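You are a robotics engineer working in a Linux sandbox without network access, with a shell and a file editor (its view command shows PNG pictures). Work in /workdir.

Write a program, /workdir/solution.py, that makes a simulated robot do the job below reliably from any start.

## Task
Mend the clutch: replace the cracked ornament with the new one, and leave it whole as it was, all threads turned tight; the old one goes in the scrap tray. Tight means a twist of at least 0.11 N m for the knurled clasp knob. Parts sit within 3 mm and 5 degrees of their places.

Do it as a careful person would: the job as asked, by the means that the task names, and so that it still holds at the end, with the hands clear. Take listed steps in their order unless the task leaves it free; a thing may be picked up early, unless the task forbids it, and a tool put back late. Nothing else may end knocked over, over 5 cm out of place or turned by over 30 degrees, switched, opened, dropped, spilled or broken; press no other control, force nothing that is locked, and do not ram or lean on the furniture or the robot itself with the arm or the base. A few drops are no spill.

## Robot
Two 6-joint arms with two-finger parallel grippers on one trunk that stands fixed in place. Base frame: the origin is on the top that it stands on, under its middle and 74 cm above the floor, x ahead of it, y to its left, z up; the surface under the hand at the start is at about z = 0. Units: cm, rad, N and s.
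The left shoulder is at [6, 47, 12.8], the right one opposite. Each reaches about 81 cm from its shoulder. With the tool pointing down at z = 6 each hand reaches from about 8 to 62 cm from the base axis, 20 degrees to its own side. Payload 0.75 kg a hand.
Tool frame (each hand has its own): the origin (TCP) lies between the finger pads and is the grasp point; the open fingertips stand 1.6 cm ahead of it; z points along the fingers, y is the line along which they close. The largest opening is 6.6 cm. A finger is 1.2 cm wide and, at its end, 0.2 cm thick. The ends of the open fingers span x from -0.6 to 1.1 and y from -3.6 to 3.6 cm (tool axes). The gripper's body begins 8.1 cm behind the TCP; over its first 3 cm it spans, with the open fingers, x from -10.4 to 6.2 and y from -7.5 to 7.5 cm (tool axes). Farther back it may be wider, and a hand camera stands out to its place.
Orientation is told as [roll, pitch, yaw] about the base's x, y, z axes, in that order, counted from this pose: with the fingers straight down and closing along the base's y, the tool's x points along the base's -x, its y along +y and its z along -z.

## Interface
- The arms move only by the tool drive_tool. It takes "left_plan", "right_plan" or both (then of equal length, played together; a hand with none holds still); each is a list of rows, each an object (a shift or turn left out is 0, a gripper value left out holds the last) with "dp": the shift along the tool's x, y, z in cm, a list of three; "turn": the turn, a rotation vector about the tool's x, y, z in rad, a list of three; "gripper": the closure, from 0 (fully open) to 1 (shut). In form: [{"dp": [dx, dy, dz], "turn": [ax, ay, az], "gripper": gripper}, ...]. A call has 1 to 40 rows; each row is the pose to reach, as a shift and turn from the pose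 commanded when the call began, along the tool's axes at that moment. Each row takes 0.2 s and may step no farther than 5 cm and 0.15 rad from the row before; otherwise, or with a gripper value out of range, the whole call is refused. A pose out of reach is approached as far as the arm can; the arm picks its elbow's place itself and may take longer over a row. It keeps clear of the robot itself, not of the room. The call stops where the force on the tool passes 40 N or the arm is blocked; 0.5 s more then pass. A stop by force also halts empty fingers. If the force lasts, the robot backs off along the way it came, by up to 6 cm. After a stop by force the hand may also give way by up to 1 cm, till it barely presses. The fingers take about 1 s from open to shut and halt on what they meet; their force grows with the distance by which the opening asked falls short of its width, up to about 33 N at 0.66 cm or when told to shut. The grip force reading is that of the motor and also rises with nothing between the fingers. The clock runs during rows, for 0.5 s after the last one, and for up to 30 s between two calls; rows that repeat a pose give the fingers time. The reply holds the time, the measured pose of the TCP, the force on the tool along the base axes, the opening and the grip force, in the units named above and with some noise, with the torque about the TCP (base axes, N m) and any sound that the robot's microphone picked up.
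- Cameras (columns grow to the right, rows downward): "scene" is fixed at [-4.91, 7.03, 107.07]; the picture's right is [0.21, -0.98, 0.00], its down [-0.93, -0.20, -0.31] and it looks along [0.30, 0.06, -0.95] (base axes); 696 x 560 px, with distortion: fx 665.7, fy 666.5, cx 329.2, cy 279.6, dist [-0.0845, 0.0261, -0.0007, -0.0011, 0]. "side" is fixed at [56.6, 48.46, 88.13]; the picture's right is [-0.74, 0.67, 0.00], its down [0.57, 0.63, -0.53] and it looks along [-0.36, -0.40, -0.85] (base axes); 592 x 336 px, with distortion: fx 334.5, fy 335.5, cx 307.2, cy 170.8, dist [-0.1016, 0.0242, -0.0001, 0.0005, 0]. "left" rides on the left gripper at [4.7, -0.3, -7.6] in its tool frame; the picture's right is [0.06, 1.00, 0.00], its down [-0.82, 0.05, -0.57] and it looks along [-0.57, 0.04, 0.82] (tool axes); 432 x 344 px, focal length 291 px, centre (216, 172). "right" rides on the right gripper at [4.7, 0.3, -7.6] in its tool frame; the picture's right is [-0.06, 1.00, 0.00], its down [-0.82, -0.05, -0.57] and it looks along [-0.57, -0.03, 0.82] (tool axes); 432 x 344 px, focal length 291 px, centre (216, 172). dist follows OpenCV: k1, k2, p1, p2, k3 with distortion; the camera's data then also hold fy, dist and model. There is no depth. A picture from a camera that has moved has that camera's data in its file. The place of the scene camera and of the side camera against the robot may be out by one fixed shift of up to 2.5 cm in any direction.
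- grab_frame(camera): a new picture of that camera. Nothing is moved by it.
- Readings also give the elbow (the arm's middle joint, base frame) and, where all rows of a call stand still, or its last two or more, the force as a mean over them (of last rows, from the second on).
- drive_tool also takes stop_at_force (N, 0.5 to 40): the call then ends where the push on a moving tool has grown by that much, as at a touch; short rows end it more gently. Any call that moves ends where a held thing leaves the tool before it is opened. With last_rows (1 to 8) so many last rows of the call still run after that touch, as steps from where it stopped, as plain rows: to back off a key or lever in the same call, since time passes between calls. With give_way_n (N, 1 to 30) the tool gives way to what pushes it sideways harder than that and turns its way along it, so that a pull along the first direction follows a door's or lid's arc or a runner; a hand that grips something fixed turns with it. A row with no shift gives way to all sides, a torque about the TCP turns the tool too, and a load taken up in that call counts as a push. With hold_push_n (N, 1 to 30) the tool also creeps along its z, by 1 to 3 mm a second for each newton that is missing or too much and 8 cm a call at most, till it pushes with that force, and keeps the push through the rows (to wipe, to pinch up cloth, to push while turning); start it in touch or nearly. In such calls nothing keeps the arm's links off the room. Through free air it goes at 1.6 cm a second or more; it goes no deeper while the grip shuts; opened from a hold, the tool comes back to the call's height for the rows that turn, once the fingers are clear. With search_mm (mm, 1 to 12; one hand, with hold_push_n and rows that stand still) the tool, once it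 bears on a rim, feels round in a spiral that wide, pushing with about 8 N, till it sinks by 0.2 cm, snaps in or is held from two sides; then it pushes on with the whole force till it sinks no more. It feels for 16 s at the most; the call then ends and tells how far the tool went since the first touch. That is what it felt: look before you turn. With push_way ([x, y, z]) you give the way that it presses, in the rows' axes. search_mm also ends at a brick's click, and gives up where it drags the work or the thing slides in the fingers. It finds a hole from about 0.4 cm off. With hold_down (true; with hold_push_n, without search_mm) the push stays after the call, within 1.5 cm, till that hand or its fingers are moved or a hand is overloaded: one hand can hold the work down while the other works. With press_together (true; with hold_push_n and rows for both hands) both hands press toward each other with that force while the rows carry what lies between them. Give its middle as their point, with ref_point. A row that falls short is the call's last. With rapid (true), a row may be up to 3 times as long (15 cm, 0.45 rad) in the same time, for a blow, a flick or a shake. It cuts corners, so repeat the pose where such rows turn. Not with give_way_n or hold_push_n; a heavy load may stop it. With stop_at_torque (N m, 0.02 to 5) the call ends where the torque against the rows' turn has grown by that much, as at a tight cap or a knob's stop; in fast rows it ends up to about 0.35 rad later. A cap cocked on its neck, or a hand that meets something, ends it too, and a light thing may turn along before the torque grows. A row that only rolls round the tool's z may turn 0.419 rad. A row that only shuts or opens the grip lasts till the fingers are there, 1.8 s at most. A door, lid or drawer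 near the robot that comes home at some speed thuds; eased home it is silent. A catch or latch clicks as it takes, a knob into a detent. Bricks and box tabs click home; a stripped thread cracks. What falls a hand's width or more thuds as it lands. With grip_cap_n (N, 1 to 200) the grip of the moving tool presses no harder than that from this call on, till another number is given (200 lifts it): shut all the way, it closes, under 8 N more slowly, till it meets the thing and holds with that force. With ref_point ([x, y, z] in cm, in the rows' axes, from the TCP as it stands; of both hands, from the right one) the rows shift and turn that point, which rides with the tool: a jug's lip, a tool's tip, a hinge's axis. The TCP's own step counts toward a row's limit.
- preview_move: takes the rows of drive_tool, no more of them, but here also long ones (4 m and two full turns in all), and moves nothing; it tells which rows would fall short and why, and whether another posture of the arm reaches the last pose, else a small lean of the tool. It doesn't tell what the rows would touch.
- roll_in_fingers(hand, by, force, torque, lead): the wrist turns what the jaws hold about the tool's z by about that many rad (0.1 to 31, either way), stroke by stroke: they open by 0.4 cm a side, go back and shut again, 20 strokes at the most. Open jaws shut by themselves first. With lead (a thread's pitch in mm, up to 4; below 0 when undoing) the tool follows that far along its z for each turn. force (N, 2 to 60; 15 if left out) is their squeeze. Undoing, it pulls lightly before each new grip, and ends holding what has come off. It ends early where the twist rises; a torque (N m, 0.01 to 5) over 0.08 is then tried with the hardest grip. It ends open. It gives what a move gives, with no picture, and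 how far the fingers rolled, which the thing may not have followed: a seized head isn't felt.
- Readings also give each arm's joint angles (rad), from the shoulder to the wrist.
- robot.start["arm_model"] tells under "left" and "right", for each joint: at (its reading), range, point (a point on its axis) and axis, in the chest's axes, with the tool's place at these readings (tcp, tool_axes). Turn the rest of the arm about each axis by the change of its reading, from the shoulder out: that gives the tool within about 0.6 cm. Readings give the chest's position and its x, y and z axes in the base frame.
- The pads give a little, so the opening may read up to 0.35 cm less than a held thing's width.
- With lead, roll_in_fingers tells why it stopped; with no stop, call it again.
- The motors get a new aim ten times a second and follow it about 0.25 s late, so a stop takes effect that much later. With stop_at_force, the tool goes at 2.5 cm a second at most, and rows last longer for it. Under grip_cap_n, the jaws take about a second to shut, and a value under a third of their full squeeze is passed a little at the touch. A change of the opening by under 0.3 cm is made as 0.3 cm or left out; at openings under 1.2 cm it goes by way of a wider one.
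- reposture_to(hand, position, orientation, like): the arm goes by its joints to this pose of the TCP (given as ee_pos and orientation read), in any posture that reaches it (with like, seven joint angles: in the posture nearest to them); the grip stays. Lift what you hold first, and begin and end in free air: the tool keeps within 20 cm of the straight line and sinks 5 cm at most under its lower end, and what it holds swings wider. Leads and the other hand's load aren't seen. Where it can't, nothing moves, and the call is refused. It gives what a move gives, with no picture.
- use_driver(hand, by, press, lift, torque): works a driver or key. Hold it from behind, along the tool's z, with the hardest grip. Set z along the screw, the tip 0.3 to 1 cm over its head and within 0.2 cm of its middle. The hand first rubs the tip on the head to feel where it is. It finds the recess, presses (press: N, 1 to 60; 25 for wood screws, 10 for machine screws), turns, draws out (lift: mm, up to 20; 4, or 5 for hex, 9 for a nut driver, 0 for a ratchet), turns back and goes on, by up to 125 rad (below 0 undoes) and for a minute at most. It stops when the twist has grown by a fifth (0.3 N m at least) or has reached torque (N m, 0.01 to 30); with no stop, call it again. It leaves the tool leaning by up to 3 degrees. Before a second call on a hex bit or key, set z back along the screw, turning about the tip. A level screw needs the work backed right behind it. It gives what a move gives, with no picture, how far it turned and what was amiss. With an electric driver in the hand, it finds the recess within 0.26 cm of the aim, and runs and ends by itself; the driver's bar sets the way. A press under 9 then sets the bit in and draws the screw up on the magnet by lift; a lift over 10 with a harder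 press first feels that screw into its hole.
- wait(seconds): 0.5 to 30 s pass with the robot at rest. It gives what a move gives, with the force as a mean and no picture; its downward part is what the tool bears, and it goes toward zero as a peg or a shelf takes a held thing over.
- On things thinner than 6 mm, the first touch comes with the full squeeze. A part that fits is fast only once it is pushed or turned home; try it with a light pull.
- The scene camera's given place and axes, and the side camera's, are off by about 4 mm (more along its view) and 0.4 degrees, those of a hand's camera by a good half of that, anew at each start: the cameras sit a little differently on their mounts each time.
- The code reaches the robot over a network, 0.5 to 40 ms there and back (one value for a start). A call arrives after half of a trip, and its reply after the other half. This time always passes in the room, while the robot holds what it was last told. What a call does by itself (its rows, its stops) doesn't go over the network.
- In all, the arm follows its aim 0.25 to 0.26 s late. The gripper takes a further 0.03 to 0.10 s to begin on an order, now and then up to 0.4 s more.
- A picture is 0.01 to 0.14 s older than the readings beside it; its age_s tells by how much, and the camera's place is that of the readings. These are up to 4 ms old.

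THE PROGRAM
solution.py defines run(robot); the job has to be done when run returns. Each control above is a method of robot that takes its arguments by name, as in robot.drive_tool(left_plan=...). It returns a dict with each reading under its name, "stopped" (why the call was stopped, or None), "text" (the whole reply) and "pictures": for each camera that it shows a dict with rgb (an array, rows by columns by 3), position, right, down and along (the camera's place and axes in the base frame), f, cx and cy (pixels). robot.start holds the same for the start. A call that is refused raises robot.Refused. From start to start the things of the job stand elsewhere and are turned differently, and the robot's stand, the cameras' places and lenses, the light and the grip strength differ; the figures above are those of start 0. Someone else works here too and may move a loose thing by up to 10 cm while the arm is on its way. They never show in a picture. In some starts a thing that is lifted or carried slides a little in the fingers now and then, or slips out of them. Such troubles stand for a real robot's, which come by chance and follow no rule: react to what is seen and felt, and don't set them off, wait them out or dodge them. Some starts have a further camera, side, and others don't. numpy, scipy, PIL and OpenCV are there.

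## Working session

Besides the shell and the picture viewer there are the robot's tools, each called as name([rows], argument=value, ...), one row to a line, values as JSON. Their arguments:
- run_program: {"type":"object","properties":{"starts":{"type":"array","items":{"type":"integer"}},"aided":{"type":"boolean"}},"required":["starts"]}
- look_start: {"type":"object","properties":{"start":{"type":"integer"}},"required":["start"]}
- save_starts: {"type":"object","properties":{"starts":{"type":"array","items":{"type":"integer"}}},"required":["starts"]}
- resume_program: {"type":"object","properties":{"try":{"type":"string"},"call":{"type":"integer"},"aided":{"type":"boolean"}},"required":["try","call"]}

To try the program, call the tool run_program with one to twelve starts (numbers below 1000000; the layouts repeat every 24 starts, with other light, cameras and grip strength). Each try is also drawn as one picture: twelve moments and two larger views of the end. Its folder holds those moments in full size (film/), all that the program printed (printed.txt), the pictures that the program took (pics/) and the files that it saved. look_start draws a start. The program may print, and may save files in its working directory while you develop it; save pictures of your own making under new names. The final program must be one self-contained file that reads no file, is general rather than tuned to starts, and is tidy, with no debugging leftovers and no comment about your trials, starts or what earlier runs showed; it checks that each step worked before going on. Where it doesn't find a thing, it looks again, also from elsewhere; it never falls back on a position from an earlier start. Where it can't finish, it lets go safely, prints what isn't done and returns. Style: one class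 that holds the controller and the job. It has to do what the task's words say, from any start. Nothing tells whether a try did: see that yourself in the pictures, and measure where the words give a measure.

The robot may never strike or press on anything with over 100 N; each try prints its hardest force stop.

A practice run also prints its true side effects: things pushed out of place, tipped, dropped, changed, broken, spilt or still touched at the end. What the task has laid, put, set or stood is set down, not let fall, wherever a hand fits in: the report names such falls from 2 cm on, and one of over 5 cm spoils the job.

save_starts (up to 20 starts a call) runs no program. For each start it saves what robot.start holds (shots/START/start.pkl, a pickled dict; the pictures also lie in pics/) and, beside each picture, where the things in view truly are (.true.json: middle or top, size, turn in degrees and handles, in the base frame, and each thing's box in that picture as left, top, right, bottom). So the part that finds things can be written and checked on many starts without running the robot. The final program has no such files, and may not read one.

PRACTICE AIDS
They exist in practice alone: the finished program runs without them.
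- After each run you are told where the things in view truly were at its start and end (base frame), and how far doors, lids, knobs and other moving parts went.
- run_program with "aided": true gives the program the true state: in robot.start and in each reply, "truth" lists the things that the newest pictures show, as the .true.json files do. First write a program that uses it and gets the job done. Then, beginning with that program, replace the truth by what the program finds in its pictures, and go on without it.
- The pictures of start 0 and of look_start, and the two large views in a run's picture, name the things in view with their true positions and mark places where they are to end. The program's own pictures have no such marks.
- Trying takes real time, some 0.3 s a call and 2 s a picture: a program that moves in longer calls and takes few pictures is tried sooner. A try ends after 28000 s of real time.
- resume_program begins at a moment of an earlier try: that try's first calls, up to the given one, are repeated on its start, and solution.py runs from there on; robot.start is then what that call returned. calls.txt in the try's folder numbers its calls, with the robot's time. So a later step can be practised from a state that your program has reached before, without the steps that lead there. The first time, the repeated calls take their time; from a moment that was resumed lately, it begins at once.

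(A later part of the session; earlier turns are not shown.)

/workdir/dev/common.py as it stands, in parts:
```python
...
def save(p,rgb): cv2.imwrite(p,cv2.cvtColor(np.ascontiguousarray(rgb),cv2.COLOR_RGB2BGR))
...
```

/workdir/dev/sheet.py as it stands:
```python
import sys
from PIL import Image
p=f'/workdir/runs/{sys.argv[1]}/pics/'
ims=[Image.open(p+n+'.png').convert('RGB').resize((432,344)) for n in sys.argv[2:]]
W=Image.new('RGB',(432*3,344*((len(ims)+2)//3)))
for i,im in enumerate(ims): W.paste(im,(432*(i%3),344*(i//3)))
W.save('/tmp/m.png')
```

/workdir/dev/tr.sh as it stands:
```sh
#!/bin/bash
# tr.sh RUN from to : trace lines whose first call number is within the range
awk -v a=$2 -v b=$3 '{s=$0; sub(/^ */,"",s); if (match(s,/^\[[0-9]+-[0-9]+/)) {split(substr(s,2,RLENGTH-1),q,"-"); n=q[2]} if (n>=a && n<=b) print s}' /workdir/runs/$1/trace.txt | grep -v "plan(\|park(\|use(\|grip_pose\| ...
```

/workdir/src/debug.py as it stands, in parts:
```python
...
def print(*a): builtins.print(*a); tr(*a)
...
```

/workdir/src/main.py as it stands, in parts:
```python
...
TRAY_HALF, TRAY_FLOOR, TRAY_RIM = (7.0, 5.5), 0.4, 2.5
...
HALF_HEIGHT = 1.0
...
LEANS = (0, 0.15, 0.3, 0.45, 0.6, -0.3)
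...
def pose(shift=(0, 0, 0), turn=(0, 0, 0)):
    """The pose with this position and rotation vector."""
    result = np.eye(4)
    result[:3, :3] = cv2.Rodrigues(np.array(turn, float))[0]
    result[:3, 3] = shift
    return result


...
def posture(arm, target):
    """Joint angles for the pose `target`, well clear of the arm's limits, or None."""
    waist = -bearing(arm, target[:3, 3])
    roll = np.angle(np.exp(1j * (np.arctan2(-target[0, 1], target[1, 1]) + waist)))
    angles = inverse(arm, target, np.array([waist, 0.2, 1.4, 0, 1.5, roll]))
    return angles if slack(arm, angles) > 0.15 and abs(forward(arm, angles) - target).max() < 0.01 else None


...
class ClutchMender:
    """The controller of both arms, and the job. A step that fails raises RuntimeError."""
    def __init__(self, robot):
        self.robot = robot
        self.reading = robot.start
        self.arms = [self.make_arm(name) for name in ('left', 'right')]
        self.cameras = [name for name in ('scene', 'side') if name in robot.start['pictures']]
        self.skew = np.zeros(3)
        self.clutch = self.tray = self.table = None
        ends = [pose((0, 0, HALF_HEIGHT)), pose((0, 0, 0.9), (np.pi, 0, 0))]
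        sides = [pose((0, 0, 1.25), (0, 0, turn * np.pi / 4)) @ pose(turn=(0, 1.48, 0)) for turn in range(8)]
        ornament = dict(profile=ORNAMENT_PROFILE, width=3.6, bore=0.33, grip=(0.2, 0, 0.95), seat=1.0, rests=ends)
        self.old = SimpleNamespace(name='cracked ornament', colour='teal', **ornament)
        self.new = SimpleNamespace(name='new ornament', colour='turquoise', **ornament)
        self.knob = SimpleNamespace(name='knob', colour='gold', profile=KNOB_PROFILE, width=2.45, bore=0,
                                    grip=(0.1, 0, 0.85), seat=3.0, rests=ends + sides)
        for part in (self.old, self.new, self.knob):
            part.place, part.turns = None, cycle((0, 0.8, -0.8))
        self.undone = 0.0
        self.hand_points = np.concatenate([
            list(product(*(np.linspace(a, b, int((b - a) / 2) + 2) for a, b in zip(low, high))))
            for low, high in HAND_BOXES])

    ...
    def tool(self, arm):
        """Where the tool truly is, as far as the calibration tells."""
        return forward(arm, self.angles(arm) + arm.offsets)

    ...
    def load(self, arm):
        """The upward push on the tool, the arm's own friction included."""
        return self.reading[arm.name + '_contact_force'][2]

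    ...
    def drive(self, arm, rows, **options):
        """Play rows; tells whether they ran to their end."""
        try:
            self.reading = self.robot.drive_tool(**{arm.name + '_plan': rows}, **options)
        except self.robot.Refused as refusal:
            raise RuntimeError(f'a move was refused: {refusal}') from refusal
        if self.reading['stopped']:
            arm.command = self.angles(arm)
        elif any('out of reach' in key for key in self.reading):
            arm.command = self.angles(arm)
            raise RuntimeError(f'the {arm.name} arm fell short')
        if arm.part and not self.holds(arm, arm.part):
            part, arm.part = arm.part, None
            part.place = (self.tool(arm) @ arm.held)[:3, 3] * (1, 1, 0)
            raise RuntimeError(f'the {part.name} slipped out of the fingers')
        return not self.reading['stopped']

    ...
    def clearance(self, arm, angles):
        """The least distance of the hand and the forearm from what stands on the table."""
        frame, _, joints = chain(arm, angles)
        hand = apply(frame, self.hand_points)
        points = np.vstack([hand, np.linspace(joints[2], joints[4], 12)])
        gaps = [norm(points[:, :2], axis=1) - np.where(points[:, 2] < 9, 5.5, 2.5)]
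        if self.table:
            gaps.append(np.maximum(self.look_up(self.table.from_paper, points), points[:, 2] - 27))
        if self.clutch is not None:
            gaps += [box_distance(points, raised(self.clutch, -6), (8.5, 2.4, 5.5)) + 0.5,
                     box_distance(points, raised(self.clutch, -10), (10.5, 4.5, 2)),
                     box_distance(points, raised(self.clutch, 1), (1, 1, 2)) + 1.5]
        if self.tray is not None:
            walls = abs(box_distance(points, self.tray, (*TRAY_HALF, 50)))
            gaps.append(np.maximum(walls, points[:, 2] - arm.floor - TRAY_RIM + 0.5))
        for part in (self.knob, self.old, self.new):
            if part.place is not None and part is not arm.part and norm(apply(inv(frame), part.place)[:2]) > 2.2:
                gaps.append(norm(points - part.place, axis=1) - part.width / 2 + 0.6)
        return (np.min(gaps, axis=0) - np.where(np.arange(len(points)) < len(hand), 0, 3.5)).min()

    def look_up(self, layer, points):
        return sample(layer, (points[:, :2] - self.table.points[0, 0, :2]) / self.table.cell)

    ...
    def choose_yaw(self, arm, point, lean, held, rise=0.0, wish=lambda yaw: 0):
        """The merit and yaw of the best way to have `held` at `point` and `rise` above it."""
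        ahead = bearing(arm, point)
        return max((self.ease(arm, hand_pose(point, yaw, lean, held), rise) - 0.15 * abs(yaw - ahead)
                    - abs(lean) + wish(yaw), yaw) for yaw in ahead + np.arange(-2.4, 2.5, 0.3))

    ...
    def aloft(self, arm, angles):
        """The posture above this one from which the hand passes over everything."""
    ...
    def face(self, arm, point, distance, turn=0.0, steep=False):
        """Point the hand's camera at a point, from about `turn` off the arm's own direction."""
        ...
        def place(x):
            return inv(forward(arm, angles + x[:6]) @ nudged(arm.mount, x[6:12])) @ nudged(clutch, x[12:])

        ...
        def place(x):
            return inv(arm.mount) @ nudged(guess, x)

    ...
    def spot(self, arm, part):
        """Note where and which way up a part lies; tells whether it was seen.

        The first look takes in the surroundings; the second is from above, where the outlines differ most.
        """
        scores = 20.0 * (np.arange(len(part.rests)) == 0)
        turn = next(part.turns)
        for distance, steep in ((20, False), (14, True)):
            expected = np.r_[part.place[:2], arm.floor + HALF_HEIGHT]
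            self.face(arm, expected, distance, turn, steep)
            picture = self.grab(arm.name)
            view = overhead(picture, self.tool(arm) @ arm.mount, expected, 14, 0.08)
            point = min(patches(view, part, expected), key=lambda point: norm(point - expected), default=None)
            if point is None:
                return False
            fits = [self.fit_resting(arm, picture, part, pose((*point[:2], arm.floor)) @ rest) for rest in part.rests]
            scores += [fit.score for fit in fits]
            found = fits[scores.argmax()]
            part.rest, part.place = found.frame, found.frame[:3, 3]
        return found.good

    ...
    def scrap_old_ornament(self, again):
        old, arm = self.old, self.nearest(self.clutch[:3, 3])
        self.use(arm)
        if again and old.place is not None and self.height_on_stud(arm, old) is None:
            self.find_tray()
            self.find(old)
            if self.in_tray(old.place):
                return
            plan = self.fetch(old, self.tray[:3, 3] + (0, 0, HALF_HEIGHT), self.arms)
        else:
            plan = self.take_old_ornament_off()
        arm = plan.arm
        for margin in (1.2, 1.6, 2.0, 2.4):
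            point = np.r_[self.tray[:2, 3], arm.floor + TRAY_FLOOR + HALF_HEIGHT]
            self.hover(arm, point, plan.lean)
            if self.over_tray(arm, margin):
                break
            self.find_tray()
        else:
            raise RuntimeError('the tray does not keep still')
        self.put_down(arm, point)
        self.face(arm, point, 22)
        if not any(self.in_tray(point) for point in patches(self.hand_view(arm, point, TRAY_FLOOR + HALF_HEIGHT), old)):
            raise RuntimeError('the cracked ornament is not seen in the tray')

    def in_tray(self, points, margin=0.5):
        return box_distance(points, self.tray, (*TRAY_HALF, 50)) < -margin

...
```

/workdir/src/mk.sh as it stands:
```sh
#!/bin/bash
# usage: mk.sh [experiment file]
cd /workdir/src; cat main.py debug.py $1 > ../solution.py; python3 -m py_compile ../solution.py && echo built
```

View /tmp/m.png

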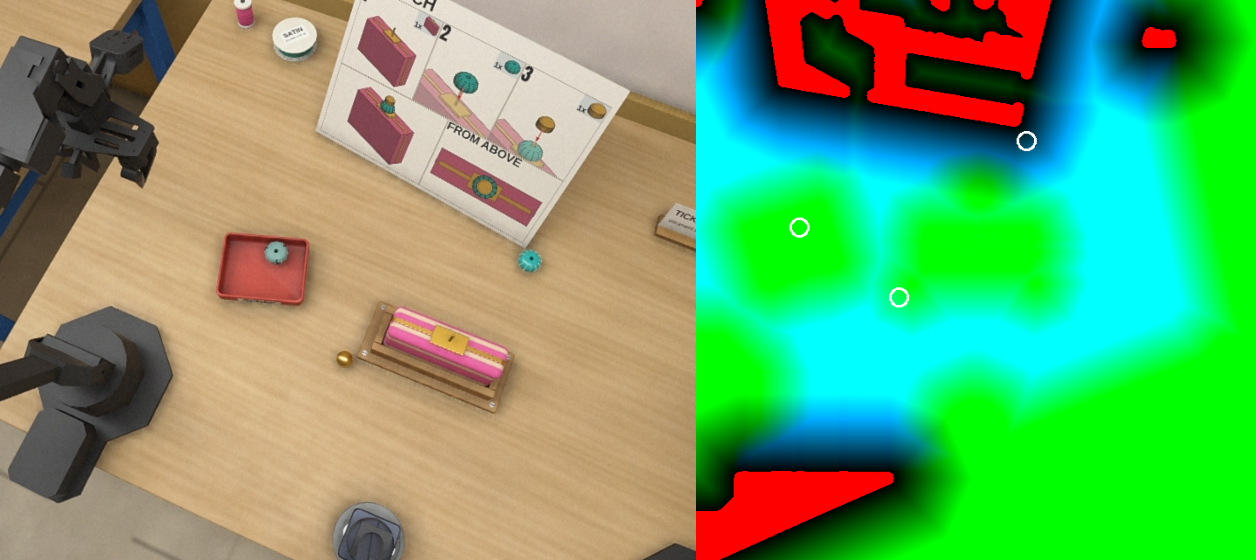

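```bash
cd /workdir; python3 - <<'E'
p='src/main.py'; s=open(p).read()
def rep(a,b):
    global s
    assert s.count(a)==1,(s.count(a),a); s=s.replace(a,b)
rep("""            gaps.append(np.maximum(self.look_up(self.table.from_paper, points), points[:, 2] - 27))
""","""            feet = points * (1 - 0.5 * points[:, 2:] / norm(points, axis=1, keepdims=True))  # it leans away
            gaps.append(np.maximum(self.look_up(self.table.from_paper, feet), points[:, 2] - 27))
""")
rep("""            part.place, part.turns = None, cycle((0, 0.8, -0.8))
""","""            part.place, part.fell, part.turns = None, False, cycle((0, 0.8, -0.8))
""")
rep("""            part.place = (self.tool(arm) @ arm.held)[:3, 3] * (1, 1, 0)
            raise""","""            part.place, part.fell = (self.tool(arm) @ arm.held)[:3, 3] * (1, 1, 0), True
            raise""")
rep("""            if self.in_tray(old.place):
                return
""","""            fell, old.fell = old.fell, False
            if self.in_tray(old.place) and not fell:
                return
""")
rep("""            expected = np.r_[part.place[:2], arm.floor + HALF_HEIGHT]
""","""            ground = arm.floor + TRAY_FLOOR * self.in_tray(part.place)
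            expected = np.r_[part.place[:2], ground + HALF_HEIGHT]
""")
rep("pose((*point[:2], arm.floor)) @ rest","pose((*point[:2], ground)) @ rest")
open(p,'w').write(s)
E
cat > dev/g2.py <<'E'
import sys,pickle,warnings; warnings.simplefilter('ignore')
sys.path.insert(0,'/workdir/src')
from main import *
job=ClutchMender.__new__(ClutchMender); vars(job).update(pickle.load(open(f'/workdir/runs/{sys.argv[1]}/job.pkl','rb')))
job.travel=lambda arm,t: job.aloft(arm,posture(arm,t))
part=getattr(job,sys.argv[2]); p=part.place if len(sys.argv)<4 else np.array(eval(sys.argv[3]),float); part.place=p
print(p)
for arm in job.arms:
    for lean in LEANS+(0.75,-0.5): print(arm.name,lean,np.round(job.choose_yaw(arm,p,lean,part.grip,4.5),2),end='; ')
    print()
    for d,steep in ((20,False),(14,True)):
        try: job.face(arm,p,d,0,steep); print('look ok')
        except RuntimeError as e: print(e)
E
python3 dev/g2.py 033_start95 new; python3 dev/g2.py 033_start95 old
```

```text
[48.5453012 -9.8446988  1.       ]
left 0 [-inf 1.47]; left 0.15 [-inf 1.47]; left 0.3 [-inf 1.47]; left 0.45 [-inf 1.47]; left 0.6 [-inf 1.47]; left -0.3 [-inf 1.47]; left 0.75 [-inf 1.47]; left -0.5 [-inf 1.47]; 
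look ok
look ok
right 0 [0.97 3.12]; right 0.15 [1.44 1.02]; right 0.3 [1.28 1.02]; right 0.45 [1.55 0.72]; right 0.6 [1.36 0.42]; right -0.3 [0.98 3.12]; right 0.75 [1.12 0.12]; right -0.5 [-0.12  2.82]; 
look ok
look ok
[33.70036145 29.14409639  1.        ]
left 0 [0.81 0.33]; left 0.15 [0.57 0.33]; left 0.3 [0.2  0.33]; left 0.45 [-0.27  0.33]; left 0.6 [-0.48  0.63]; left -0.3 [0.17 0.33]; left 0.75 [-0.63  0.63]; left -0.5 [-0.44  0.63]; 
look ok
look ok
right 0 [-inf 3.62]; right 0.15 [-inf 3.62]; right 0.3 [-inf 3.62]; right 0.45 [-inf 3.62]; right 0.6 [-inf 3.62]; right -0.3 [-inf 3.62]; right 0.75 [-inf 3.62]; right -0.5 [-inf 3.62]; 
the right hand cannot look there
the right hand cannot look there
```

```bash
cd /workdir; src/mk.sh e6.py
```

```text
built
```

run_program(starts=[95,96,97,98,99,100,101,102], aided=true)

```text
start 95: the program ran to its end; ended at 923 s after 695 calls; force stops 1, the hardest at 40 N; side effects: clasp knob was dropped, not set down; picture: runs/034_start95/film.png
truly, at the start (base frame, cm): ornament middle [40.5, -1.1, 1.0], turned -132.0 degrees; knurled clasp knob middle [29.0, 0.0, 15.1], turned -90.0 degrees; cracked ornament middle [29.0, 0.0, 13.1], turned -90.0 degrees; scrap tray top [31.4, 30.8, 0.4], turned -72.0 degrees; box clutch middle [29.0, 0.0, 8.0], turned -90.0 degrees; scrap tray middle [31.4, 30.8, 1.3], turned -72.0 degrees; leaflet middle [65.1, 11.2, 13.3], turned -100.0 degrees
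truly, at the end (base frame, cm): ornament middle [29.0, -0.1, 13.1], turned -55.0 degrees; knurled clasp knob middle [29.0, -0.1, 15.1], turned 84.0 degrees; cracked ornament middle [31.0, 30.1, 1.4], turned -145.0 degrees; scrap tray top [31.4, 30.8, 0.4], turned -72.0 degrees; scrap tray middle [31.4, 30.8, 1.3], turned -72.0 degrees
      !! 117 drive_tool None [('heard', 'thud')]
   DROP 117 knob [-11.   3.   2.]
Could not take the knob off: the knob slipped out of the fingers.
      !! 159 drive_tool None [('heard', 'thud')]
   DROP 159 cracked ornament [ 1. 14.  8.]
Could not put the cracked ornament in the tray: the cracked ornament slipped out of the fingers.
      !! 251 drive_tool None [('heard', 'thud')]
   DROP 251 new ornament [ 8. -1.  9.]
Could not fit the new ornament: the new ornament slipped out of the fingers.
      !! 422 drive_tool stopped in row 3 (left hand): the force on the tool passed its limit at 40 N (the readings are from after the stop); the commanded pose is now the measured one []
Could not screw the knob on tight: the left arm was stopped: stopped in row 3 (left hand): the force on the tool passed its limit at 40 N (the readings are from after the stop); the commanded pose is now the measured one.
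      !! 458 drive_tool None [('heard', 'thud')]
   DROP 458 knob [-6.  6.  9.]
Could not screw the knob on tight: the knob slipped out of the fingers.
      [673-687 t911] tighten(right) -> 0.24
The clutch is mended.
real 828 cpu 79 sim 922.5

start 96: the program ran to its end; ended at 1745 s after 1281 calls; force stops 0; side effects: clasp knob on the floor; picture: runs/034_start96/film.png
truly, at the start (base frame, cm): ornament middle [36.8, -8.2, 1.0], turned -28.0 degrees; knurled clasp knob middle [19.0, 10.0, 15.1], turned -90.0 degrees; cracked ornament middle [19.0, 10.0, 13.1], turned -90.0 degrees; scrap tray top [30.2, 29.9, 0.4], turned -72.0 degrees; scrap tray middle [30.2, 29.9, 1.3], turned -72.0 degrees; box clutch middle [19.0, 10.0, 8.0], turned -90.0 degrees; leaflet middle [61.6, 14.7, 13.3], turned -95.0 degrees
truly, at the end (base frame, cm): ornament middle [19.1, 10.1, 13.1], turned -179.0 degrees; cracked ornament middle [7.0, 11.7, 2.2], turned -155.0 degrees; scrap tray top [10.5, 7.1, 2.7], turned 90.0 degrees; box clutch middle [19.0, 10.1, 8.0], turned -89.0 degrees; repair ticket middle [55.4, -23.0, 3.1], turned -90.0 degrees
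rew the knob on tight: no arm can take the knob there.
Could not screw the knob on tight: no arm can take the knob there.
      !! 880 drive_tool stopped in row 8 (right hand): the arm was blocked (upper arm on something outside); the commanded pose is now the measured one []
      !! 887 drive_tool stopped in row 9 (right hand): the arm was blocked (upper arm on something outside); the commanded pose is now the measured one []
Could not screw the knob on tight: the knob is not to be seen.
      !! 942 drive_tool stopped in row 8 (right hand): the arm was blocked (upper arm on something outside); the commanded pose is now the measured one []
      !! 949 drive_tool stopped in row 9 (right hand): the arm was blocked (upper arm on something outside); the commanded pose is now the measured one []
Could not screw the knob on tight: the knob is not to be seen.
      !! 1003 drive_tool stopped in row 8 (right hand): the arm was blocked (upper arm on something outside); the commanded pose is now the measured one []
      !! 1010 drive_tool stopped in row 9 (right hand): the arm was blocked (upper arm on something outside); the commanded pose is now the measured one []
Could not screw the knob on tight: the knob is not to be seen.
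      !! 1083 drive_tool stopped in row 8 (right hand): the arm was blocked (upper arm on something outside); the commanded pose is now the measured one []
      !! 1090 drive_tool stopped in row 9 (right hand): the arm was blocked (upper arm on something outside); the commanded pose is now the measured one []
Could not screw the knob on tight: the knob is not to be seen.
      !! 1145 drive_tool stopped in row 8 (right hand): the arm was blocked (upper arm on something outside); the commanded pose is now the measured one []
      !! 1152 drive_tool stopped in row 9 (right hand): the arm was blocked (upper arm on something outside); the commanded pose is now the measured one []
Could not screw the knob on tight: the knob is not to be seen.
Could not screw the knob on tight: no arm can take the knob there.
      !! 1265 drive_tool stopped in row 8 (right hand): the arm was blocked (upper arm on something outside); the commanded pose is now the measured one []
      !! 1272 drive_tool stopped in row 10 (right hand): the arm was blocked (upper arm on something outside); the commanded pose is now the measured one []
Could not screw the knob on tight: the knob is not to be seen.
Not done: screw the knob on tight.
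real 1362 cpu 165 sim 1745.3

start 97: the program ran to its end; ended at 866 s after 706 calls; force stops 0; side effects: clasp stone old was dropped, not set down; picture: runs/034_start97/film.png
truly, at the start (base frame, cm): ornament middle [25.2, -13.5, 1.0], turned -37.0 degrees; knurled clasp knob middle [14.0, 5.0, 15.1], turned -90.0 degrees; cracked ornament middle [14.0, 5.0, 13.1], turned -90.0 degrees; scrap tray top [22.6, 26.1, 0.4], turned -96.0 degrees; leaflet middle [47.4, 16.2, 13.3], turned -76.0 degrees; scrap tray middle [22.6, 26.1, 1.3], turned -96.0 degrees; ribbon reel middle [60.8, 50.0, 1.3], turned -40.0 degrees; repair ticket middle [50.4, -28.0, 3.1], turned -90.0 degrees; thread spool middle [62.0, 61.0, 2.8], turned -90.0 degrees
truly, at the end (base frame, cm): ornament middle [23.0, 25.5, 1.4], turned -1.0 degrees; knurled clasp knob middle [34.5, 3.7, 1.2], turned -118.0 degrees; cracked ornament middle [31.4, 29.2, 1.0], turned 130.0 degrees; scrap tray top [22.6, 26.1, 0.4], turned -96.0 degrees; scrap tray middle [22.6, 26.1, 1.3], turned -96.0 degrees; repair ticket middle [50.4, -28.0, 3.1], turned -90.0 degrees; leaflet middle [47.5, 16.2, 13.3], turned -76.0 degrees; ribbon reel middle [60.8, 50.0, 1.3], turned -40.0 degrees; thread spool middle [62.0, 61.0, 2.8], turned -90.0 degrees
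      !! 79 drive_tool None [('heard', 'thud')]
   DROP 79 knob [6. 0. 9.]
Could not take the knob off: the knob slipped out of the fingers.
      !! 123 drive_tool None [('heard', 'thud')]
   DROP 123 cracked ornament [ 5. 11.  9.]
Could not put the cracked ornament in the tray: the cracked ornament slipped out of the fingers.
Could not put the cracked ornament in the tray: the cracked ornament is not where it was.
Could not put the cracked ornament in the tray: the cracked ornament is not where it was.
Could not put the cracked ornament in the tray: the cracked ornament is not seen in the tray.
      !! 370 drive_tool stopped in row 5 (right hand): the arm was blocked (upper arm on something outside); the commanded pose is now the measured one []
Could not put the cracked ornament in the tray: the cracked ornament is not to be seen.
      !! 429 drive_tool stopped in row 5 (right hand): the arm was blocked (upper arm on something outside); the commanded pose is now the measured one []
Could not put the cracked ornament in the tray: the cracked ornament is not to be seen.
      !! 504 drive_tool stopped in row 5 (right hand): the arm was blocked (upper arm on something outside); the commanded pose is now the measured one []
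Could not put the cracked ornament in the tray: the cracked ornament is not to be seen.
      !! 563 drive_tool stopped in row 5 (right hand): the arm was blocked (upper arm on something outside); the commanded pose is now the measured one []
Could not put the cracked ornament in the tray: the cracked ornament is not to be seen.
      !! 622 drive_tool stopped in row 5 (right hand): the arm was blocked (upper arm on something outside); the commanded pose is now the measured one []
Could not put the cracked ornament in the tray: the cracked ornament is not to be seen.
      !! 697 drive_tool stopped in row 5 (right hand): the arm was blocked (upper arm on something outside); the commanded pose is now the measured one []
Could not put the cracked ornament in the tray: the cracked ornament is not to be seen.
Not done: put the cracked ornament in the tray; fit the new ornament; screw the knob on tight.
real 741 cpu 91 sim 865.8

start 98: the program ran to its end; ended at 398 s after 281 calls; force stops 0; side effects: none; picture: runs/034_start98/film.png
truly, at the start (base frame, cm): ornament middle [40.6, -8.0, 1.0], turned 121.0 degrees; knurled clasp knob middle [29.0, 0.0, 15.1], turned -90.0 degrees; cracked ornament middle [29.0, 0.0, 13.1], turned -90.0 degrees; scrap tray top [28.4, 34.4, 0.4], turned -128.0 degrees; box clutch middle [29.0, 0.0, 8.0], turned -90.0 degrees; scrap tray middle [28.4, 34.4, 1.3], turned -128.0 degrees; leaflet middle [60.1, -3.4, 13.3], turned -75.0 degrees
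truly, at the end (base frame, cm): ornament middle [40.6, -8.0, 1.0], turned 121.0 degrees; knurled clasp knob middle [18.6, -19.1, 1.0], turned 32.0 degrees; cracked ornament middle [29.3, 7.3, 12.7], turned -114.0 degrees; scrap tray top [28.4, 34.4, 0.4], turned -128.0 degrees; scrap tray middle [28.4, 34.4, 1.3], turned -128.0 degrees
      !! 93 drive_tool None [('heard', 'thud')]
   DROP 93 knob [-12.   2.   8.]
Could not take the knob off: the knob slipped out of the fingers.
Could not put the cracked ornament in the tray: the cracked ornament slipped out of the fingers.
   DROP 166 cracked ornament [1. 9. 8.]
Could not put the cracked ornament in the tray: the cracked ornament slipped out of the fingers.
Could not put the cracked ornament in the tray: no arm can take the cracked ornament there.
Could not put the cracked ornament in the tray: no arm can take the cracked ornament there.
Could not put the cracked ornament in the tray: no arm can take the cracked ornament there.
Could not put the cracked ornament in the tray: no arm can take the cracked ornament there.
Could not put the cracked ornament in the tray: no arm can take the cracked ornament there.
Could not put the cracked ornament in the tray: no arm can take the cracked ornament there.
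Could not put the cracked ornament in the tray: no arm can take the cracked ornament there.
Could not put the cracked ornament in the tray: no arm can take the cracked ornament there.
Not done: put the cracked ornament in the tray; fit the new ornament; screw the knob on tight.
real 399 cpu 60 sim 397.9

start 99: the program ran to its end; ended at 795 s after 640 calls; force stops 0; side effects: none; picture: runs/034_start99/film.png
truly, at the start (base frame, cm): ornament middle [38.7, 0.4, 1.0], turned -6.0 degrees; knurled clasp knob middle [29.0, 5.0, 15.1], turned -90.0 degrees; cracked ornament middle [29.0, 5.0, 13.1], turned -90.0 degrees; scrap tray top [22.2, 28.2, 0.4], turned -68.0 degrees; scrap tray middle [22.2, 28.2, 1.3], turned -68.0 degrees; box clutch middle [29.0, 5.0, 8.0], turned -90.0 degrees; leaflet middle [61.2, 11.7, 13.3], turned -98.0 degrees
truly, at the end (base frame, cm): ornament middle [29.0, 5.0, 13.1], turned 89.0 degrees; knurled clasp knob middle [29.0, 5.0, 15.1], turned 163.0 degrees; cracked ornament middle [22.9, 27.8, 1.4], turned -100.0 degrees; scrap tray top [22.2, 28.2, 0.4], turned -68.0 degrees; scrap tray middle [22.2, 28.2, 1.3], turned -68.0 degrees
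      !! 89 drive_tool None [('heard', 'thud')]
   DROP 89 knob [-11.  -1.  -3.]
Could not take the knob off: the knob slipped out of the fingers.
      !! 136 drive_tool None [('heard', 'thud')]
   DROP 136 cracked ornament [-6. 22.  9.]
Could not put the cracked ornament in the tray: the cracked ornament slipped out of the fingers.
      !! 222 drive_tool None [('heard', 'thud')]
   DROP 222 new ornament [-0.  0.  8.]
Could not fit the new ornament: the new ornament slipped out of the fingers.
      !! 331 drive_tool None [('heard', 'thud')]
   DROP 331 knob [-11.  -0.   9.]
Could not screw the knob on tight: the knob slipped out of the fingers.
      [612-633 t786] tighten(left) -> 0.23
The clutch is mended.
real 723 cpu 56 sim 794.8

start 100: the program ran to its end; ended at 1089 s after 815 calls; force stops 0; side effects: clasp stone old was dropped, not set down; clasp knob was dropped, not set down; picture: runs/034_start100/film.png
truly, at the start (base frame, cm): ornament middle [43.3, -4.9, 1.0], turned -160.0 degrees; knurled clasp knob middle [24.0, 5.0, 15.1], turned -90.0 degrees; cracked ornament middle [24.0, 5.0, 13.1], turned -90.0 degrees; scrap tray top [35.0, 27.1, 0.4], turned -70.0 degrees; box clutch middle [24.0, 5.0, 8.0], turned -90.0 degrees; scrap tray middle [35.0, 27.1, 1.3], turned -70.0 degrees; leaflet middle [64.4, 10.0, 13.3], turned -95.0 degrees
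truly, at the end (base frame, cm): 
      !! 97 drive_tool None [('heard', 'thud')]
   DROP 97 knob [-1. -0.  8.]
Could not take the knob off: the knob slipped out of the fingers.
      !! 139 drive_tool None [('heard', 'thud')]
   DROP 139 cracked ornament [3. 4. 8.]
Could not put the cracked ornament in the tray: the cracked ornament slipped out of the fingers.
Could not put the cracked ornament in the tray: the cracked ornament is not where it was.
      !! 285 drive_tool stopped in row 11 (right hand): the arm was blocked (upper arm on something outside); the commanded pose is now the measured one []
Could not put the cracked ornament in the tray: the cracked ornament is not to be seen.
Could not put the cracked ornament in the tray: the cracked ornament is not where it was.
Could not put the cracked ornament in the tray: the cracked ornament is not seen in the tray.
      !! 483 drive_tool None [('heard', 'thud')]
   DROP 483 new ornament [ 9. 19.  9.]
Could not fit the new ornament: the new ornament slipped out of the fingers.
      !! 586 drive_tool None [('heard', 'thud')]
   DROP 586 knob [-17.  -1.   8.]
Could not screw the knob on tight: the knob slipped out of the fingers.
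      [781-808 t1080] tighten(left) -> 0.24
The clutch is mended.
real 926 cpu 91 sim 1089.3

start 101: the program ran to its end; ended at 749 s after 570 calls; force stops 0; side effects: none; picture: runs/034_start101/film.png
truly, at the start (base frame, cm): ornament middle [27.6, -13.5, 1.0], turned -17.0 degrees; knurled clasp knob middle [24.0, 5.0, 15.1], turned -90.0 degrees; cracked ornament middle [24.0, 5.0, 13.1], turned -90.0 degrees; scrap tray top [23.8, 33.3, 0.4], turned -110.0 degrees; box clutch middle [24.0, 5.0, 8.0], turned -90.0 degrees; scrap tray middle [23.8, 33.3, 1.3], turned -110.0 degrees; leaflet middle [63.5, 8.7, 13.3], turned -97.0 degrees
truly, at the end (base frame, cm): ornament middle [24.1, 5.1, 13.1], turned 1.0 degrees; knurled clasp knob middle [24.0, 5.1, 15.1], turned 146.0 degrees; cracked ornament middle [24.2, 33.2, 1.4], turned -63.0 degrees; scrap tray top [23.8, 33.3, 0.4], turned -110.0 degrees; scrap tray middle [23.8, 33.3, 1.3], turned -110.0 degrees
   DROP 82 knob [-0.  0.  8.]
Could not take the knob off: the knob slipped out of the fingers.
      !! 176 drive_tool None [('heard', 'thud')]
   DROP 176 cracked ornament [ 0. 18.  9.]
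Could not put the cracked ornament in the tray: the cracked ornament slipped out of the fingers.
      !! 269 drive_tool None [('heard', 'thud')]
   DROP 269 new ornament [ 1. -3.  9.]
Could not fit the new ornament: the new ornament slipped out of the fingers.
      !! 442 drive_tool None [('heard', 'thud')]
   DROP 442 knob [-11.  -0.   9.]
Could not screw the knob on tight: the knob slipped out of the fingers.
      [549-563 t738] tighten(left) -> 0.24
The clutch is mended.
real 704 cpu 53 sim 748.8

start 102: the program ran to its end; ended at 795 s after 531 calls; force stops 0; side effects: none; picture: runs/034_start102/film.png
truly, at the start (base frame, cm): ornament middle [16.6, -20.5, 1.0], turned 36.0 degrees; knurled clasp knob middle [24.0, 0.0, 15.1], turned -90.0 degrees; cracked ornament middle [24.0, 0.0, 13.1], turned -90.0 degrees; scrap tray top [17.6, 25.8, 0.4], turned -79.0 degrees; box clutch middle [24.0, 0.0, 8.0], turned -90.0 degrees; scrap tray middle [17.6, 25.8, 1.3], turned -79.0 degrees; leaflet middle [67.1, 0.7, 13.3], turned -93.0 degrees
truly, at the end (base frame, cm): ornament middle [-2.1, -30.1, 1.0], turned 113.0 degrees; knurled clasp knob middle [7.4, 2.9, 1.0], turned 85.0 degrees; cracked ornament middle [18.3, 25.9, 1.4], turned -128.0 degrees; scrap tray top [17.6, 25.8, 0.4], turned -79.0 degrees; scrap tray middle [17.6, 25.8, 1.3], turned -79.0 degrees; repair ticket middle [60.4, -33.0, 3.1], turned -90.0 degrees
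t seen in the tray.
Could not put the cracked ornament in the tray: the cracked ornament is not where it was.
      !! 310 drive_tool None [('heard', 'thud')]
   DROP 310 new ornament [ -6. -15.   9.]
Could not fit the new ornament: the new ornament slipped out of the fingers.
      !! 331 drive_tool None [('right hand out of reach, approached as far as the arm can', "row 19 (row 19: the arm would meet the robot's body; short by 0.1 cm and 0.07 rad)")]
Could not fit the new ornament: the right arm fell short.
      !! 353 drive_tool None [('right hand out of reach, approached as far as the arm can', "row 10 (row 10: the arm would meet the robot's body; short by 0.2 cm and 0.105 rad)")]
Could not fit the new ornament: the right arm fell short.
      !! 381 drive_tool None [('right hand out of reach, approached as far as the arm can', "row 16 (row 16: the arm would meet the robot's body; short by 0.2 cm and 0.122 rad)")]
Could not fit the new ornament: the right arm fell short.
      !! 403 drive_tool None [('right hand out of reach, approached as far as the arm can', "row 19 (row 19: the arm would meet the robot's body; short by 0.2 cm and 0.157 rad)")]
Could not fit the new ornament: the right arm fell short.
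      !! 425 drive_tool None [('right hand out of reach, approached as far as the arm can', "row 10 (row 10: the arm would meet the robot's body; short by 0.2 cm and 0.07 rad)")]
Could not fit the new ornament: the right arm fell short.
      !! 453 drive_tool None [('right hand out of reach, approached as far as the arm can', "row 16 (row 16: the arm would meet the robot's body; short by 0.2 cm and 0.105 rad)")]
Could not fit the new ornament: the right arm fell short.
      !! 475 drive_tool None [('right hand out of reach, approached as far as the arm can', "row 18 (row 18: the arm would meet the robot's body; short by 0.2 cm and 0.14 rad)")]
Could not fit the new ornament: the right arm fell short.
      !! 497 drive_tool None [('right hand out of reach, approached as far as the arm can', "row 10 (row 10: the arm would meet the robot's body; short by 0.2 cm and 0.122 rad)")]
Could not fit the new ornament: the right arm fell short.
      !! 525 drive_tool None [('right hand out of reach, approached as far as the arm can', "row 16 (row 16: the arm would meet the robot's body; short by 0.1 cm and 0.105 rad)")]
Could not fit the new ornament: the right arm fell short.
Not done: fit the new ornament; screw the knob on tight.
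real 692 cpu 97 sim 794.9
```

```bash
cd /workdir; cat > dev/h1.py <<'E'
import sys,pickle
import numpy as np
run=sys.argv[1]
log=[e for e in pickle.load(open(f'/workdir/runs/{run}/log.pkl','rb')) if e[0]!='state']
last={}
for i,(n,k,r) in enumerate(log):
    for t in r.get('truth',[]):
        if 'centre' in t and t['name'] in ('ornament','cracked ornament','knurled clasp knob','scrap tray'):
            c=np.array(t['centre']); o=last.get(t['name'])
            if (o is None or np.linalg.norm(c-o)>1.5) and c[2]<(2.2 if t['name']!='scrap tray' else 50) : print(f'{i}:{t["name"][:4]}{c.tolist()}t{t["tilt"]}',end=' '); last[t['name']]=c
print()
E
for s in 96 97; do python3 dev/h1.py 034_start$s; grep -n "Could\|DROP" runs/034_start$s/trace.txt | cut -d: -f2- | cut -c1-110 | head -12; done
```

```text
0:orna[36.8, -8.2, 1.0]t0 0:scra[30.2, 29.9, 1.3]t0 84:knur[-28.0, -1.2, -71.6]t76 85:knur[-0.4, 18.3, -72.6]t103 514:crac[33.5, 26.8, 1.4]t180 551:scra[29.7, 31.7, 3.3]t1 552:scra[29.8, 31.7, 18.6]t1 553:scra[31.2, 35.2, 19.1]t3 554:scra[31.3, 35.1, 4.3]t4 557:scra[30.9, 35.3, 17.6]t3 558:scra[26.1, 50.6, 25.6]t4 561:scra[18.2, 40.2, 19.2]t3 563:scra[32.1, 24.0, 18.2]t4 564:scra[33.0, 23.8, 4.5]t3 567:scra[32.5, 24.4, 17.4]t5 568:scra[26.8, 50.6, 25.5]t5 571:scra[18.1, 40.3, 18.2]t12 573:scra[24.2, 28.7, 17.0]t11 574:scra[25.3, 28.5, 3.2]t12 577:scra[24.7, 29.3, 16.8]t10 578:scra[26.2, 50.6, 24.4]t12 581:scra[18.2, 40.2, 18.4]t10 583:scra[24.0, 28.7, 17.6]t10 584:scra[25.0, 28.4, 3.3]t10 587:scra[24.7, 29.4, 17.4]t9 588:scra[26.3, 50.1, 24.6]t10 591:scra[18.4, 40.6, 18.4]t9 593:scra[10.9, 8.7, 17.2]t10 594:scra[10.3, 7.2, 5.8]t55 599:scra[10.1, 7.1, 3.5]t25 684:orna[35.4, -6.7, 2.1]t2 
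   DROP 84 knob [-7.  2.  9.]
Could not take the knob off: the knob slipped out of the fingers.
Could not take the knob off: the knob is not to be seen.
Could not take the knob off: the knob is not to be seen.
Could not take the knob off: the knob is not to be seen.
Could not take the knob off: the knob is not to be seen.
Could not take the knob off: the knob is not to be seen.
   DROP 514 cracked ornament [5. 8. 9.]
Could not put the cracked ornament in the tray: the cracked ornament slipped out of the fingers.
Could not put the cracked ornament in the tray: the tray does not keep still.
   DROP 642 new ornament [ 17. -18.   7.]
Could not fit the new ornament: the new ornament slipped out of the fingers.
0:orna[25.2, -13.5, 1.0]t0 0:scra[22.6, 26.1, 1.3]t0 79:knur[34.5, 3.7, 1.2]t88 123:crac[31.4, 29.2, 1.0]t0 305:orna[22.8, 25.8, 1.8]t1 
   DROP 79 knob [6. 0. 9.]
Could not take the knob off: the knob slipped out of the fingers.
   DROP 123 cracked ornament [ 5. 11.  9.]
Could not put the cracked ornament in the tray: the cracked ornament slipped out of the fingers.
Could not put the cracked ornament in the tray: the cracked ornament is not where it was.
Could not put the cracked ornament in the tray: the cracked ornament is not where it was.
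Could not put the cracked ornament in the tray: the cracked ornament is not seen in the tray.
Could not put the cracked ornament in the tray: the cracked ornament is not to be seen.
Could not put the cracked ornament in the tray: the cracked ornament is not to be seen.
Could not put the cracked ornament in the tray: the cracked ornament is not to be seen.
Could not put the cracked ornament in the tray: the cracked ornament is not to be seen.
Could not put the cracked ornament in the tray: the cracked ornament is not to be seen.
```

```bash
cd /workdir; python3 - <<'E'
import pickle,numpy as np
np.set_printoptions(precision=2,suppress=True)
for run in ('034_start96','034_start97','034_start100','034_start102','034_start95'):
    log=[e for e in pickle.load(open(f'runs/{run}/log.pkl','rb')) if e[0]!='state']
    c=0
    for i,(n,k,r) in enumerate(log):
        if 'blocked' in str(r.get('stopped')) or 'passed' in str(r.get('stopped')) or any('out of reach' in x for x in r):
            side='left' if 'left_plan' in k else 'right'; c+=1
            j=max(j for j in range(i) if 'left_ee_pos' in log[j][2])
            if c<3: print(run,i,side,'from',log[j][2][side+'_ee_pos'],'to',r[side+'_ee_pos'],'q',np.array(r[side+'_joint angles']),'elbow',r[side+'_elbow'],'F',r[side+'_contact_force'])
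E
dev/tr.sh 034_start97 124 310 150 | grep -v "watch_\|slide\|settle\|let_go\|first_sight\|centre" | head -40
```

```text
034_start96 146 right from [31.42, -17.06, 19.96] to [14.66, -30.64, 20.64] q [ 1.11 -0.58  0.    2.17 -0.02  1.55 -0.13] elbow [0.92, -57.21, 41.2] F [1.5, 0.7, -2.3]
034_start96 147 right from [14.66, -30.64, 20.64] to [15.26, -32.04, 20.26] q [ 1.06 -0.59  0.    2.19 -0.04  1.58  0.01] elbow [0.29, -57.19, 41.09] F [-0.6, -2.6, -2.6]
034_start97 370 right from [14.28, -34.03, 20.13] to [9.88, -35.08, 20.81] q [ 1.2  -0.81  0.    2.28  0.03  1.66  0.04] elbow [-0.32, -63.4, 37.8] F [0.6, 1.1, 1.3]
034_start97 429 right from [14.38, -33.96, 20.15] to [10.3, -35.21, 20.74] q [ 1.18 -0.81  0.    2.29  0.02  1.65  0.03] elbow [-0.69, -63.42, 37.72] F [1.3, -1.8, -0.5]
034_start100 285 right from [27.89, -45.58, 27.77] to [12.12, -39.43, 22.47] q [ 0.91 -0.89  0.    2.25 -0.01  1.78 -0.15] elbow [-6.1, -62.39, 36.3] F [3.9, 1.1, -1.2]
034_start102 331 right from [-2.73, -28.89, 7.52] to [-1.49, -29.43, 5.43] q [ 1.25 -0.18  0.    2.64  0.77  1.15  0.51] elbow [6.2, -46.5, 43.39] F [0.1, 1.3, 2.5]
034_start102 353 right from [-1.23, -28.88, 7.53] to [-1.24, -30.05, 5.22] q [ 1.23 -0.19  0.    2.66  0.76  1.15  0.6 ] elbow [6.11, -46.81, 43.4] F [-0.8, 1.2, 4.2]
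034_start95 422 left from [22.11, 6.19, 7.16] to [22.11, 6.11, 7.17] q [ 1.4   0.81  0.    1.04 -0.49  1.94 -0.58] elbow [10.51, 21.59, 29.29] F [2.1, -6.2, 1.4]
[127-131 t179] height_on_stud(left,cracked ornament) hits 153 share 0.96
[132-134 t184] search(tray,2.50,[22.16 25.62  0.4 ],..) -> T[22.15 25.5   0.4 ]z[0. 0.]
[132-134 t184] find_tray()
[162-169 t226] calibrate(right) dq [0.07 0.21 0.09 2.32 0.95 0.89] floor 0.09
[135-176 t233] search(cracked ornament,1.00,[18.26 16.19  0.  ],..) -> [ 24.77 -14.01   1.09]
[135-176 t233] find(cracked ornament)
[180-186 t252] spot(left,cracked ornament) -> False
[177-186 t252] pick_up(left,cracked ornament,0.30) -> RAISED
[177-186 t252] fetch(cracked ornament,[22.15 25.5   1.4 ],[left,right]) -> RAISED
[127-186 t252] scrap_old_ornament(True) -> RAISED
Could not put the cracked ornament in the tray: the cracked ornament is not where it was.
[191-195 t268] height_on_stud(left,cracked ornament) hits 149 share 0.96
[196-198 t273] search(tray,2.50,[22.15 25.5   0.4 ],..) -> T[22.15 25.5   0.4 ]z[0. 0.]
[196-198 t273] find_tray()
[199-215 t291] search(cracked ornament,1.00,[ 24.64 -13.96   1.  ],..) -> [ 24.79 -14.18   1.09]
[199-215 t291] find(cracked ornament)
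[219-221 t304] spot(left,cracked ornament) -> False
[216-221 t304] pick_up(left,cracked ornament,0.30) -> RAISED
[216-221 t304] fetch(cracked ornament,[22.15 25.5   1.4 ],[left,right]) -> RAISED
[191-221 t304] scrap_old_ornament(True) -> RAISED
Could not put the cracked ornament in the tray: the cracked ornament is not where it was.
[226-233 t325] calibrate(left) dq [-0.05 -0.18 -0.3   1.56  1.94 -1.71] floor 0.61
[234-237 t330] height_on_stud(left,cracked ornament) hits 171 share 0.97
[238-240 t335] search(tray,2.50,[22.15 25.5   0.4 ],..) -> T[22.15 25.5   0.4 ]z[0. 0.]
[238-240 t335] find_tray()
[243-250 t348] calibrate(right) dq [ 0.04  0.18 -0.17  1.77  1.24  0.79] floor 0.28
[241-266 t364] search(cracked ornament,1.00,[ 24.79 -14.18   1.09],..) -> [ 24.23 -14.16   1.28]
[241-266 t364] find(cracked ornament)
[270-276 t382] spot(left,cracked ornament) -> True hits 67 share 0.70 rest [ 24.19 -13.77   1.53] axis [-0. -0.  1.] TRUE [31.4, 29.2, 1.0] tilt 0
[279-279 t386] stays(left,cracked ornament) -> True hits 62 share 0.65 rest [ 24.3  -13.72   1.73] axis [ 0. -0.  1.] TRUE [31.4, 29.2, 1.0] tilt 0
[290-290 t394] stays(left,cracked ornament) -> True hits 58 share 0.60 rest [ 24.28 -13.8    1.75] axis [ 0. -0.  1.] TRUE [31.4, 29.2, 1.0] tilt 0
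[277-290 t394] reach_table(left,cracked ornament,T[ 24.16 -13.68   2.5 ]z[  4.9 -16.2]) -> True
[291-291 t395] grasp(left,cracked ornament,T[ 24.28 -13.8    1.75]z[0. 0.]) TRUE [31.4, 29.2, 1.0] tilt 0 undone 42.1 tw 0.00 open 3.6 F [0.3, -4.3, 2
[267-292 t397] pick_up(left,cracked ornament,0.30) -> True
[267-292 t397] fetch(cracked ornament,[22.15 25.5   1.4 ],[left,right]) -> {arm=left lean=0.30 yaws=[-1.28,-0.03]}
[293-295 t404] hover(left,[22.15 25.5   2.01],0.30)
[296-296 t404] over_tray(left,1.20) -> True
[297-310 t416] put_down(left,[22.15 25.5   2.01])
```

```bash
cd /workdir; python3 dev/sheet.py 034_start97 000_scene $(ls runs/034_start97/pics | grep "scene.png\|side.png" | sed 's/.png//' | tail -2) 
```

```text
(no output)
```

View /tmp/m.png

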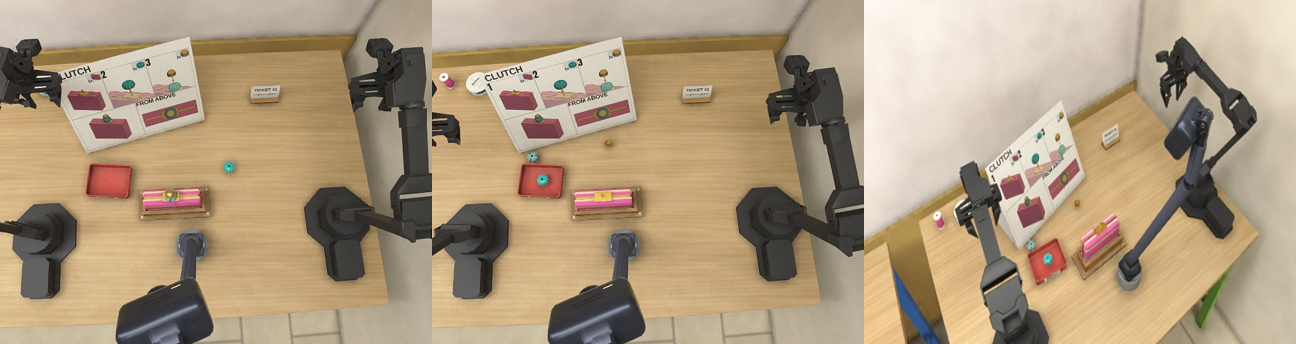

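```bash
cd /workdir; python3 - <<'E'
import pickle,numpy as np,glob
np.set_printoptions(precision=1,suppress=True)
out=[]
for d in sorted(glob.glob('runs/029_*')+glob.glob('runs/031_*')+glob.glob('runs/028_*')+glob.glob('runs/034_*')):
    log=[e for e in pickle.load(open(d+'/log.pkl','rb')) if e[0]!='state']
    s=int(d.split('start')[1]); row=f'{d[5:8]}:{s}(L{s%24})'; big=False
    for side in ('left','right'):
        E=np.array([r[side+'_elbow']+r[side+'_ee_pos'] for n,k,r in log if side+'_elbow' in r])
        i=abs(E[:,1]).argmax()
        if abs(E[i,1])>50: row+=f' {side[0]} {E[i,:2]} tcp{E[i,3:]}'; big=True
    if big: print(row)
E
python3 - <<'E'
from PIL import Image
W=Image.new('RGB',(232*6,187*4))
for s in range(24): W.paste(Image.open(f'/workdir/shots/{s}/pics/000_scene.png').convert('RGB').resize((232,187)),(232*(s%6),187*(s//6)))
W.save('/tmp/m.png')
E
```

```text
028:44(L20) l [ 4.6 54.8] tcp[ 9.4 25.6 20.9]
028:53(L5) l [-4.7 55.6] tcp[17.9 36.5 20. ]
028:54(L6) l [ 0.8 56.2] tcp[15.1 29.3 20.6] r [  3.4 -53.4] tcp[ 13.8 -26.1  19.5]
028:55(L7) l [-0.  52.4] tcp[22.1 32.6 25.1]
028:58(L10) l [-6.7 54.6] tcp[18.6 39.9 19.5]
028:59(L11) l [-6. 57.] tcp[18.5 38.2 19.6]
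028:60(L12) l [ 2.4 52.8] tcp[17.8 27.  19.9] r [  4.1 -52.5] tcp[ 13.4 -23.3  20.5]
028:61(L13) r [  5.8 -52.4] tcp[  5.8 -22.4  20.2]
028:62(L14) l [-5.9 57. ] tcp[17.7 37.6 20.4]
029:59(L11) l [-5.6 56.6] tcp[19.1 38.  20.9]
029:63(L15) l [ 2.5 51.6] tcp[21.  27.3 21. ]
029:64(L16) l [ 2.6 51.9] tcp[19.2 25.9 19.8]
029:66(L18) r [ -0.2 -51.3] tcp[ 23.6 -34.1  26.8]
029:67(L19) r [ -0.8 -57.9] tcp[ 14.7 -32.2  21.4]
029:68(L20) r [  3.1 -51.2] tcp[ 21.2 -20.6  21.1]
029:69(L21) r [  4.4 -50. ] tcp[ 19.  -23.7  20.4]
029:70(L22) r [ -1.6 -50.6] tcp[ 24.5 -36.6  26.8]
029:71(L23) l [ 1.  50.7] tcp[25.5 34.  19.7]
029:72(L0) l [ 0.7 51.2] tcp[24.8 33.1 19.5]
031:83(L11) l [-6.  57.1] tcp[18.1 38.4 19.7]
031:84(L12) l [ 2.8 52.3] tcp[18.1 25.6 21.4] r [  4.  -53.1] tcp[ 13.2 -24.1  21. ]
031:85(L13) r [  6.  -53.1] tcp[  5.3 -22.8  20.4]
031:86(L14) l [-5.9 56.3] tcp[18.1 38.4 19.9]
031:87(L15) l [ 2.4 51.9] tcp[20.6 27.2 21.1]
031:88(L16) l [ 1.8 53.8] tcp[17.1 27.  20.1]
031:89(L17) l [ 4.2 50.4] tcp[17.9 24.1 21.6]
031:91(L19) r [ -1.2 -58.4] tcp[ 14.6 -32.7  21.2]
031:92(L20) r [  2.2 -52.4] tcp[ 17.4 -19.5  20.9]
031:93(L21) r [  4.1 -50.7] tcp[ 18.6 -24.3  20.6]
031:94(L22) r [ -0.6 -52.5] tcp[ 21.8 -32.5  26.3]
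034:100(L4) l [ 6.9 67.6] tcp[ 6.8 38.  20.6] r [ -6.1 -62.4] tcp[ 12.1 -39.4  22.5]
034:101(L5) l [-5.6 55.4] tcp[18.5 36.7 21.6]
034:102(L6) l [-0.6 58.5] tcp[14.2 31.2 21.2] r [ 11.4 -65.8] tcp[  2.6 -37.7  22.9]
034:95(L23) l [-1.1 51.4] tcp[27.2 36.6 25.9]
034:96(L0) l [ 4.1 67.6] tcp[ 7.7 37.  21.1] r [ -8.5 -57.6] tcp[ 15.8 -40.7  24.2]
034:97(L1) l [ 5.1 67.6] tcp[ 6.9 37.4 21.3] r [ -0.2 -63.5] tcp[ 10.  -35.   20.8]
034:99(L3) l [-0.8 55.7] tcp[17.6 32.5 20.1] r [ -1.3 -51. ] tcp[ 26.2 -35.3  27.7]
```

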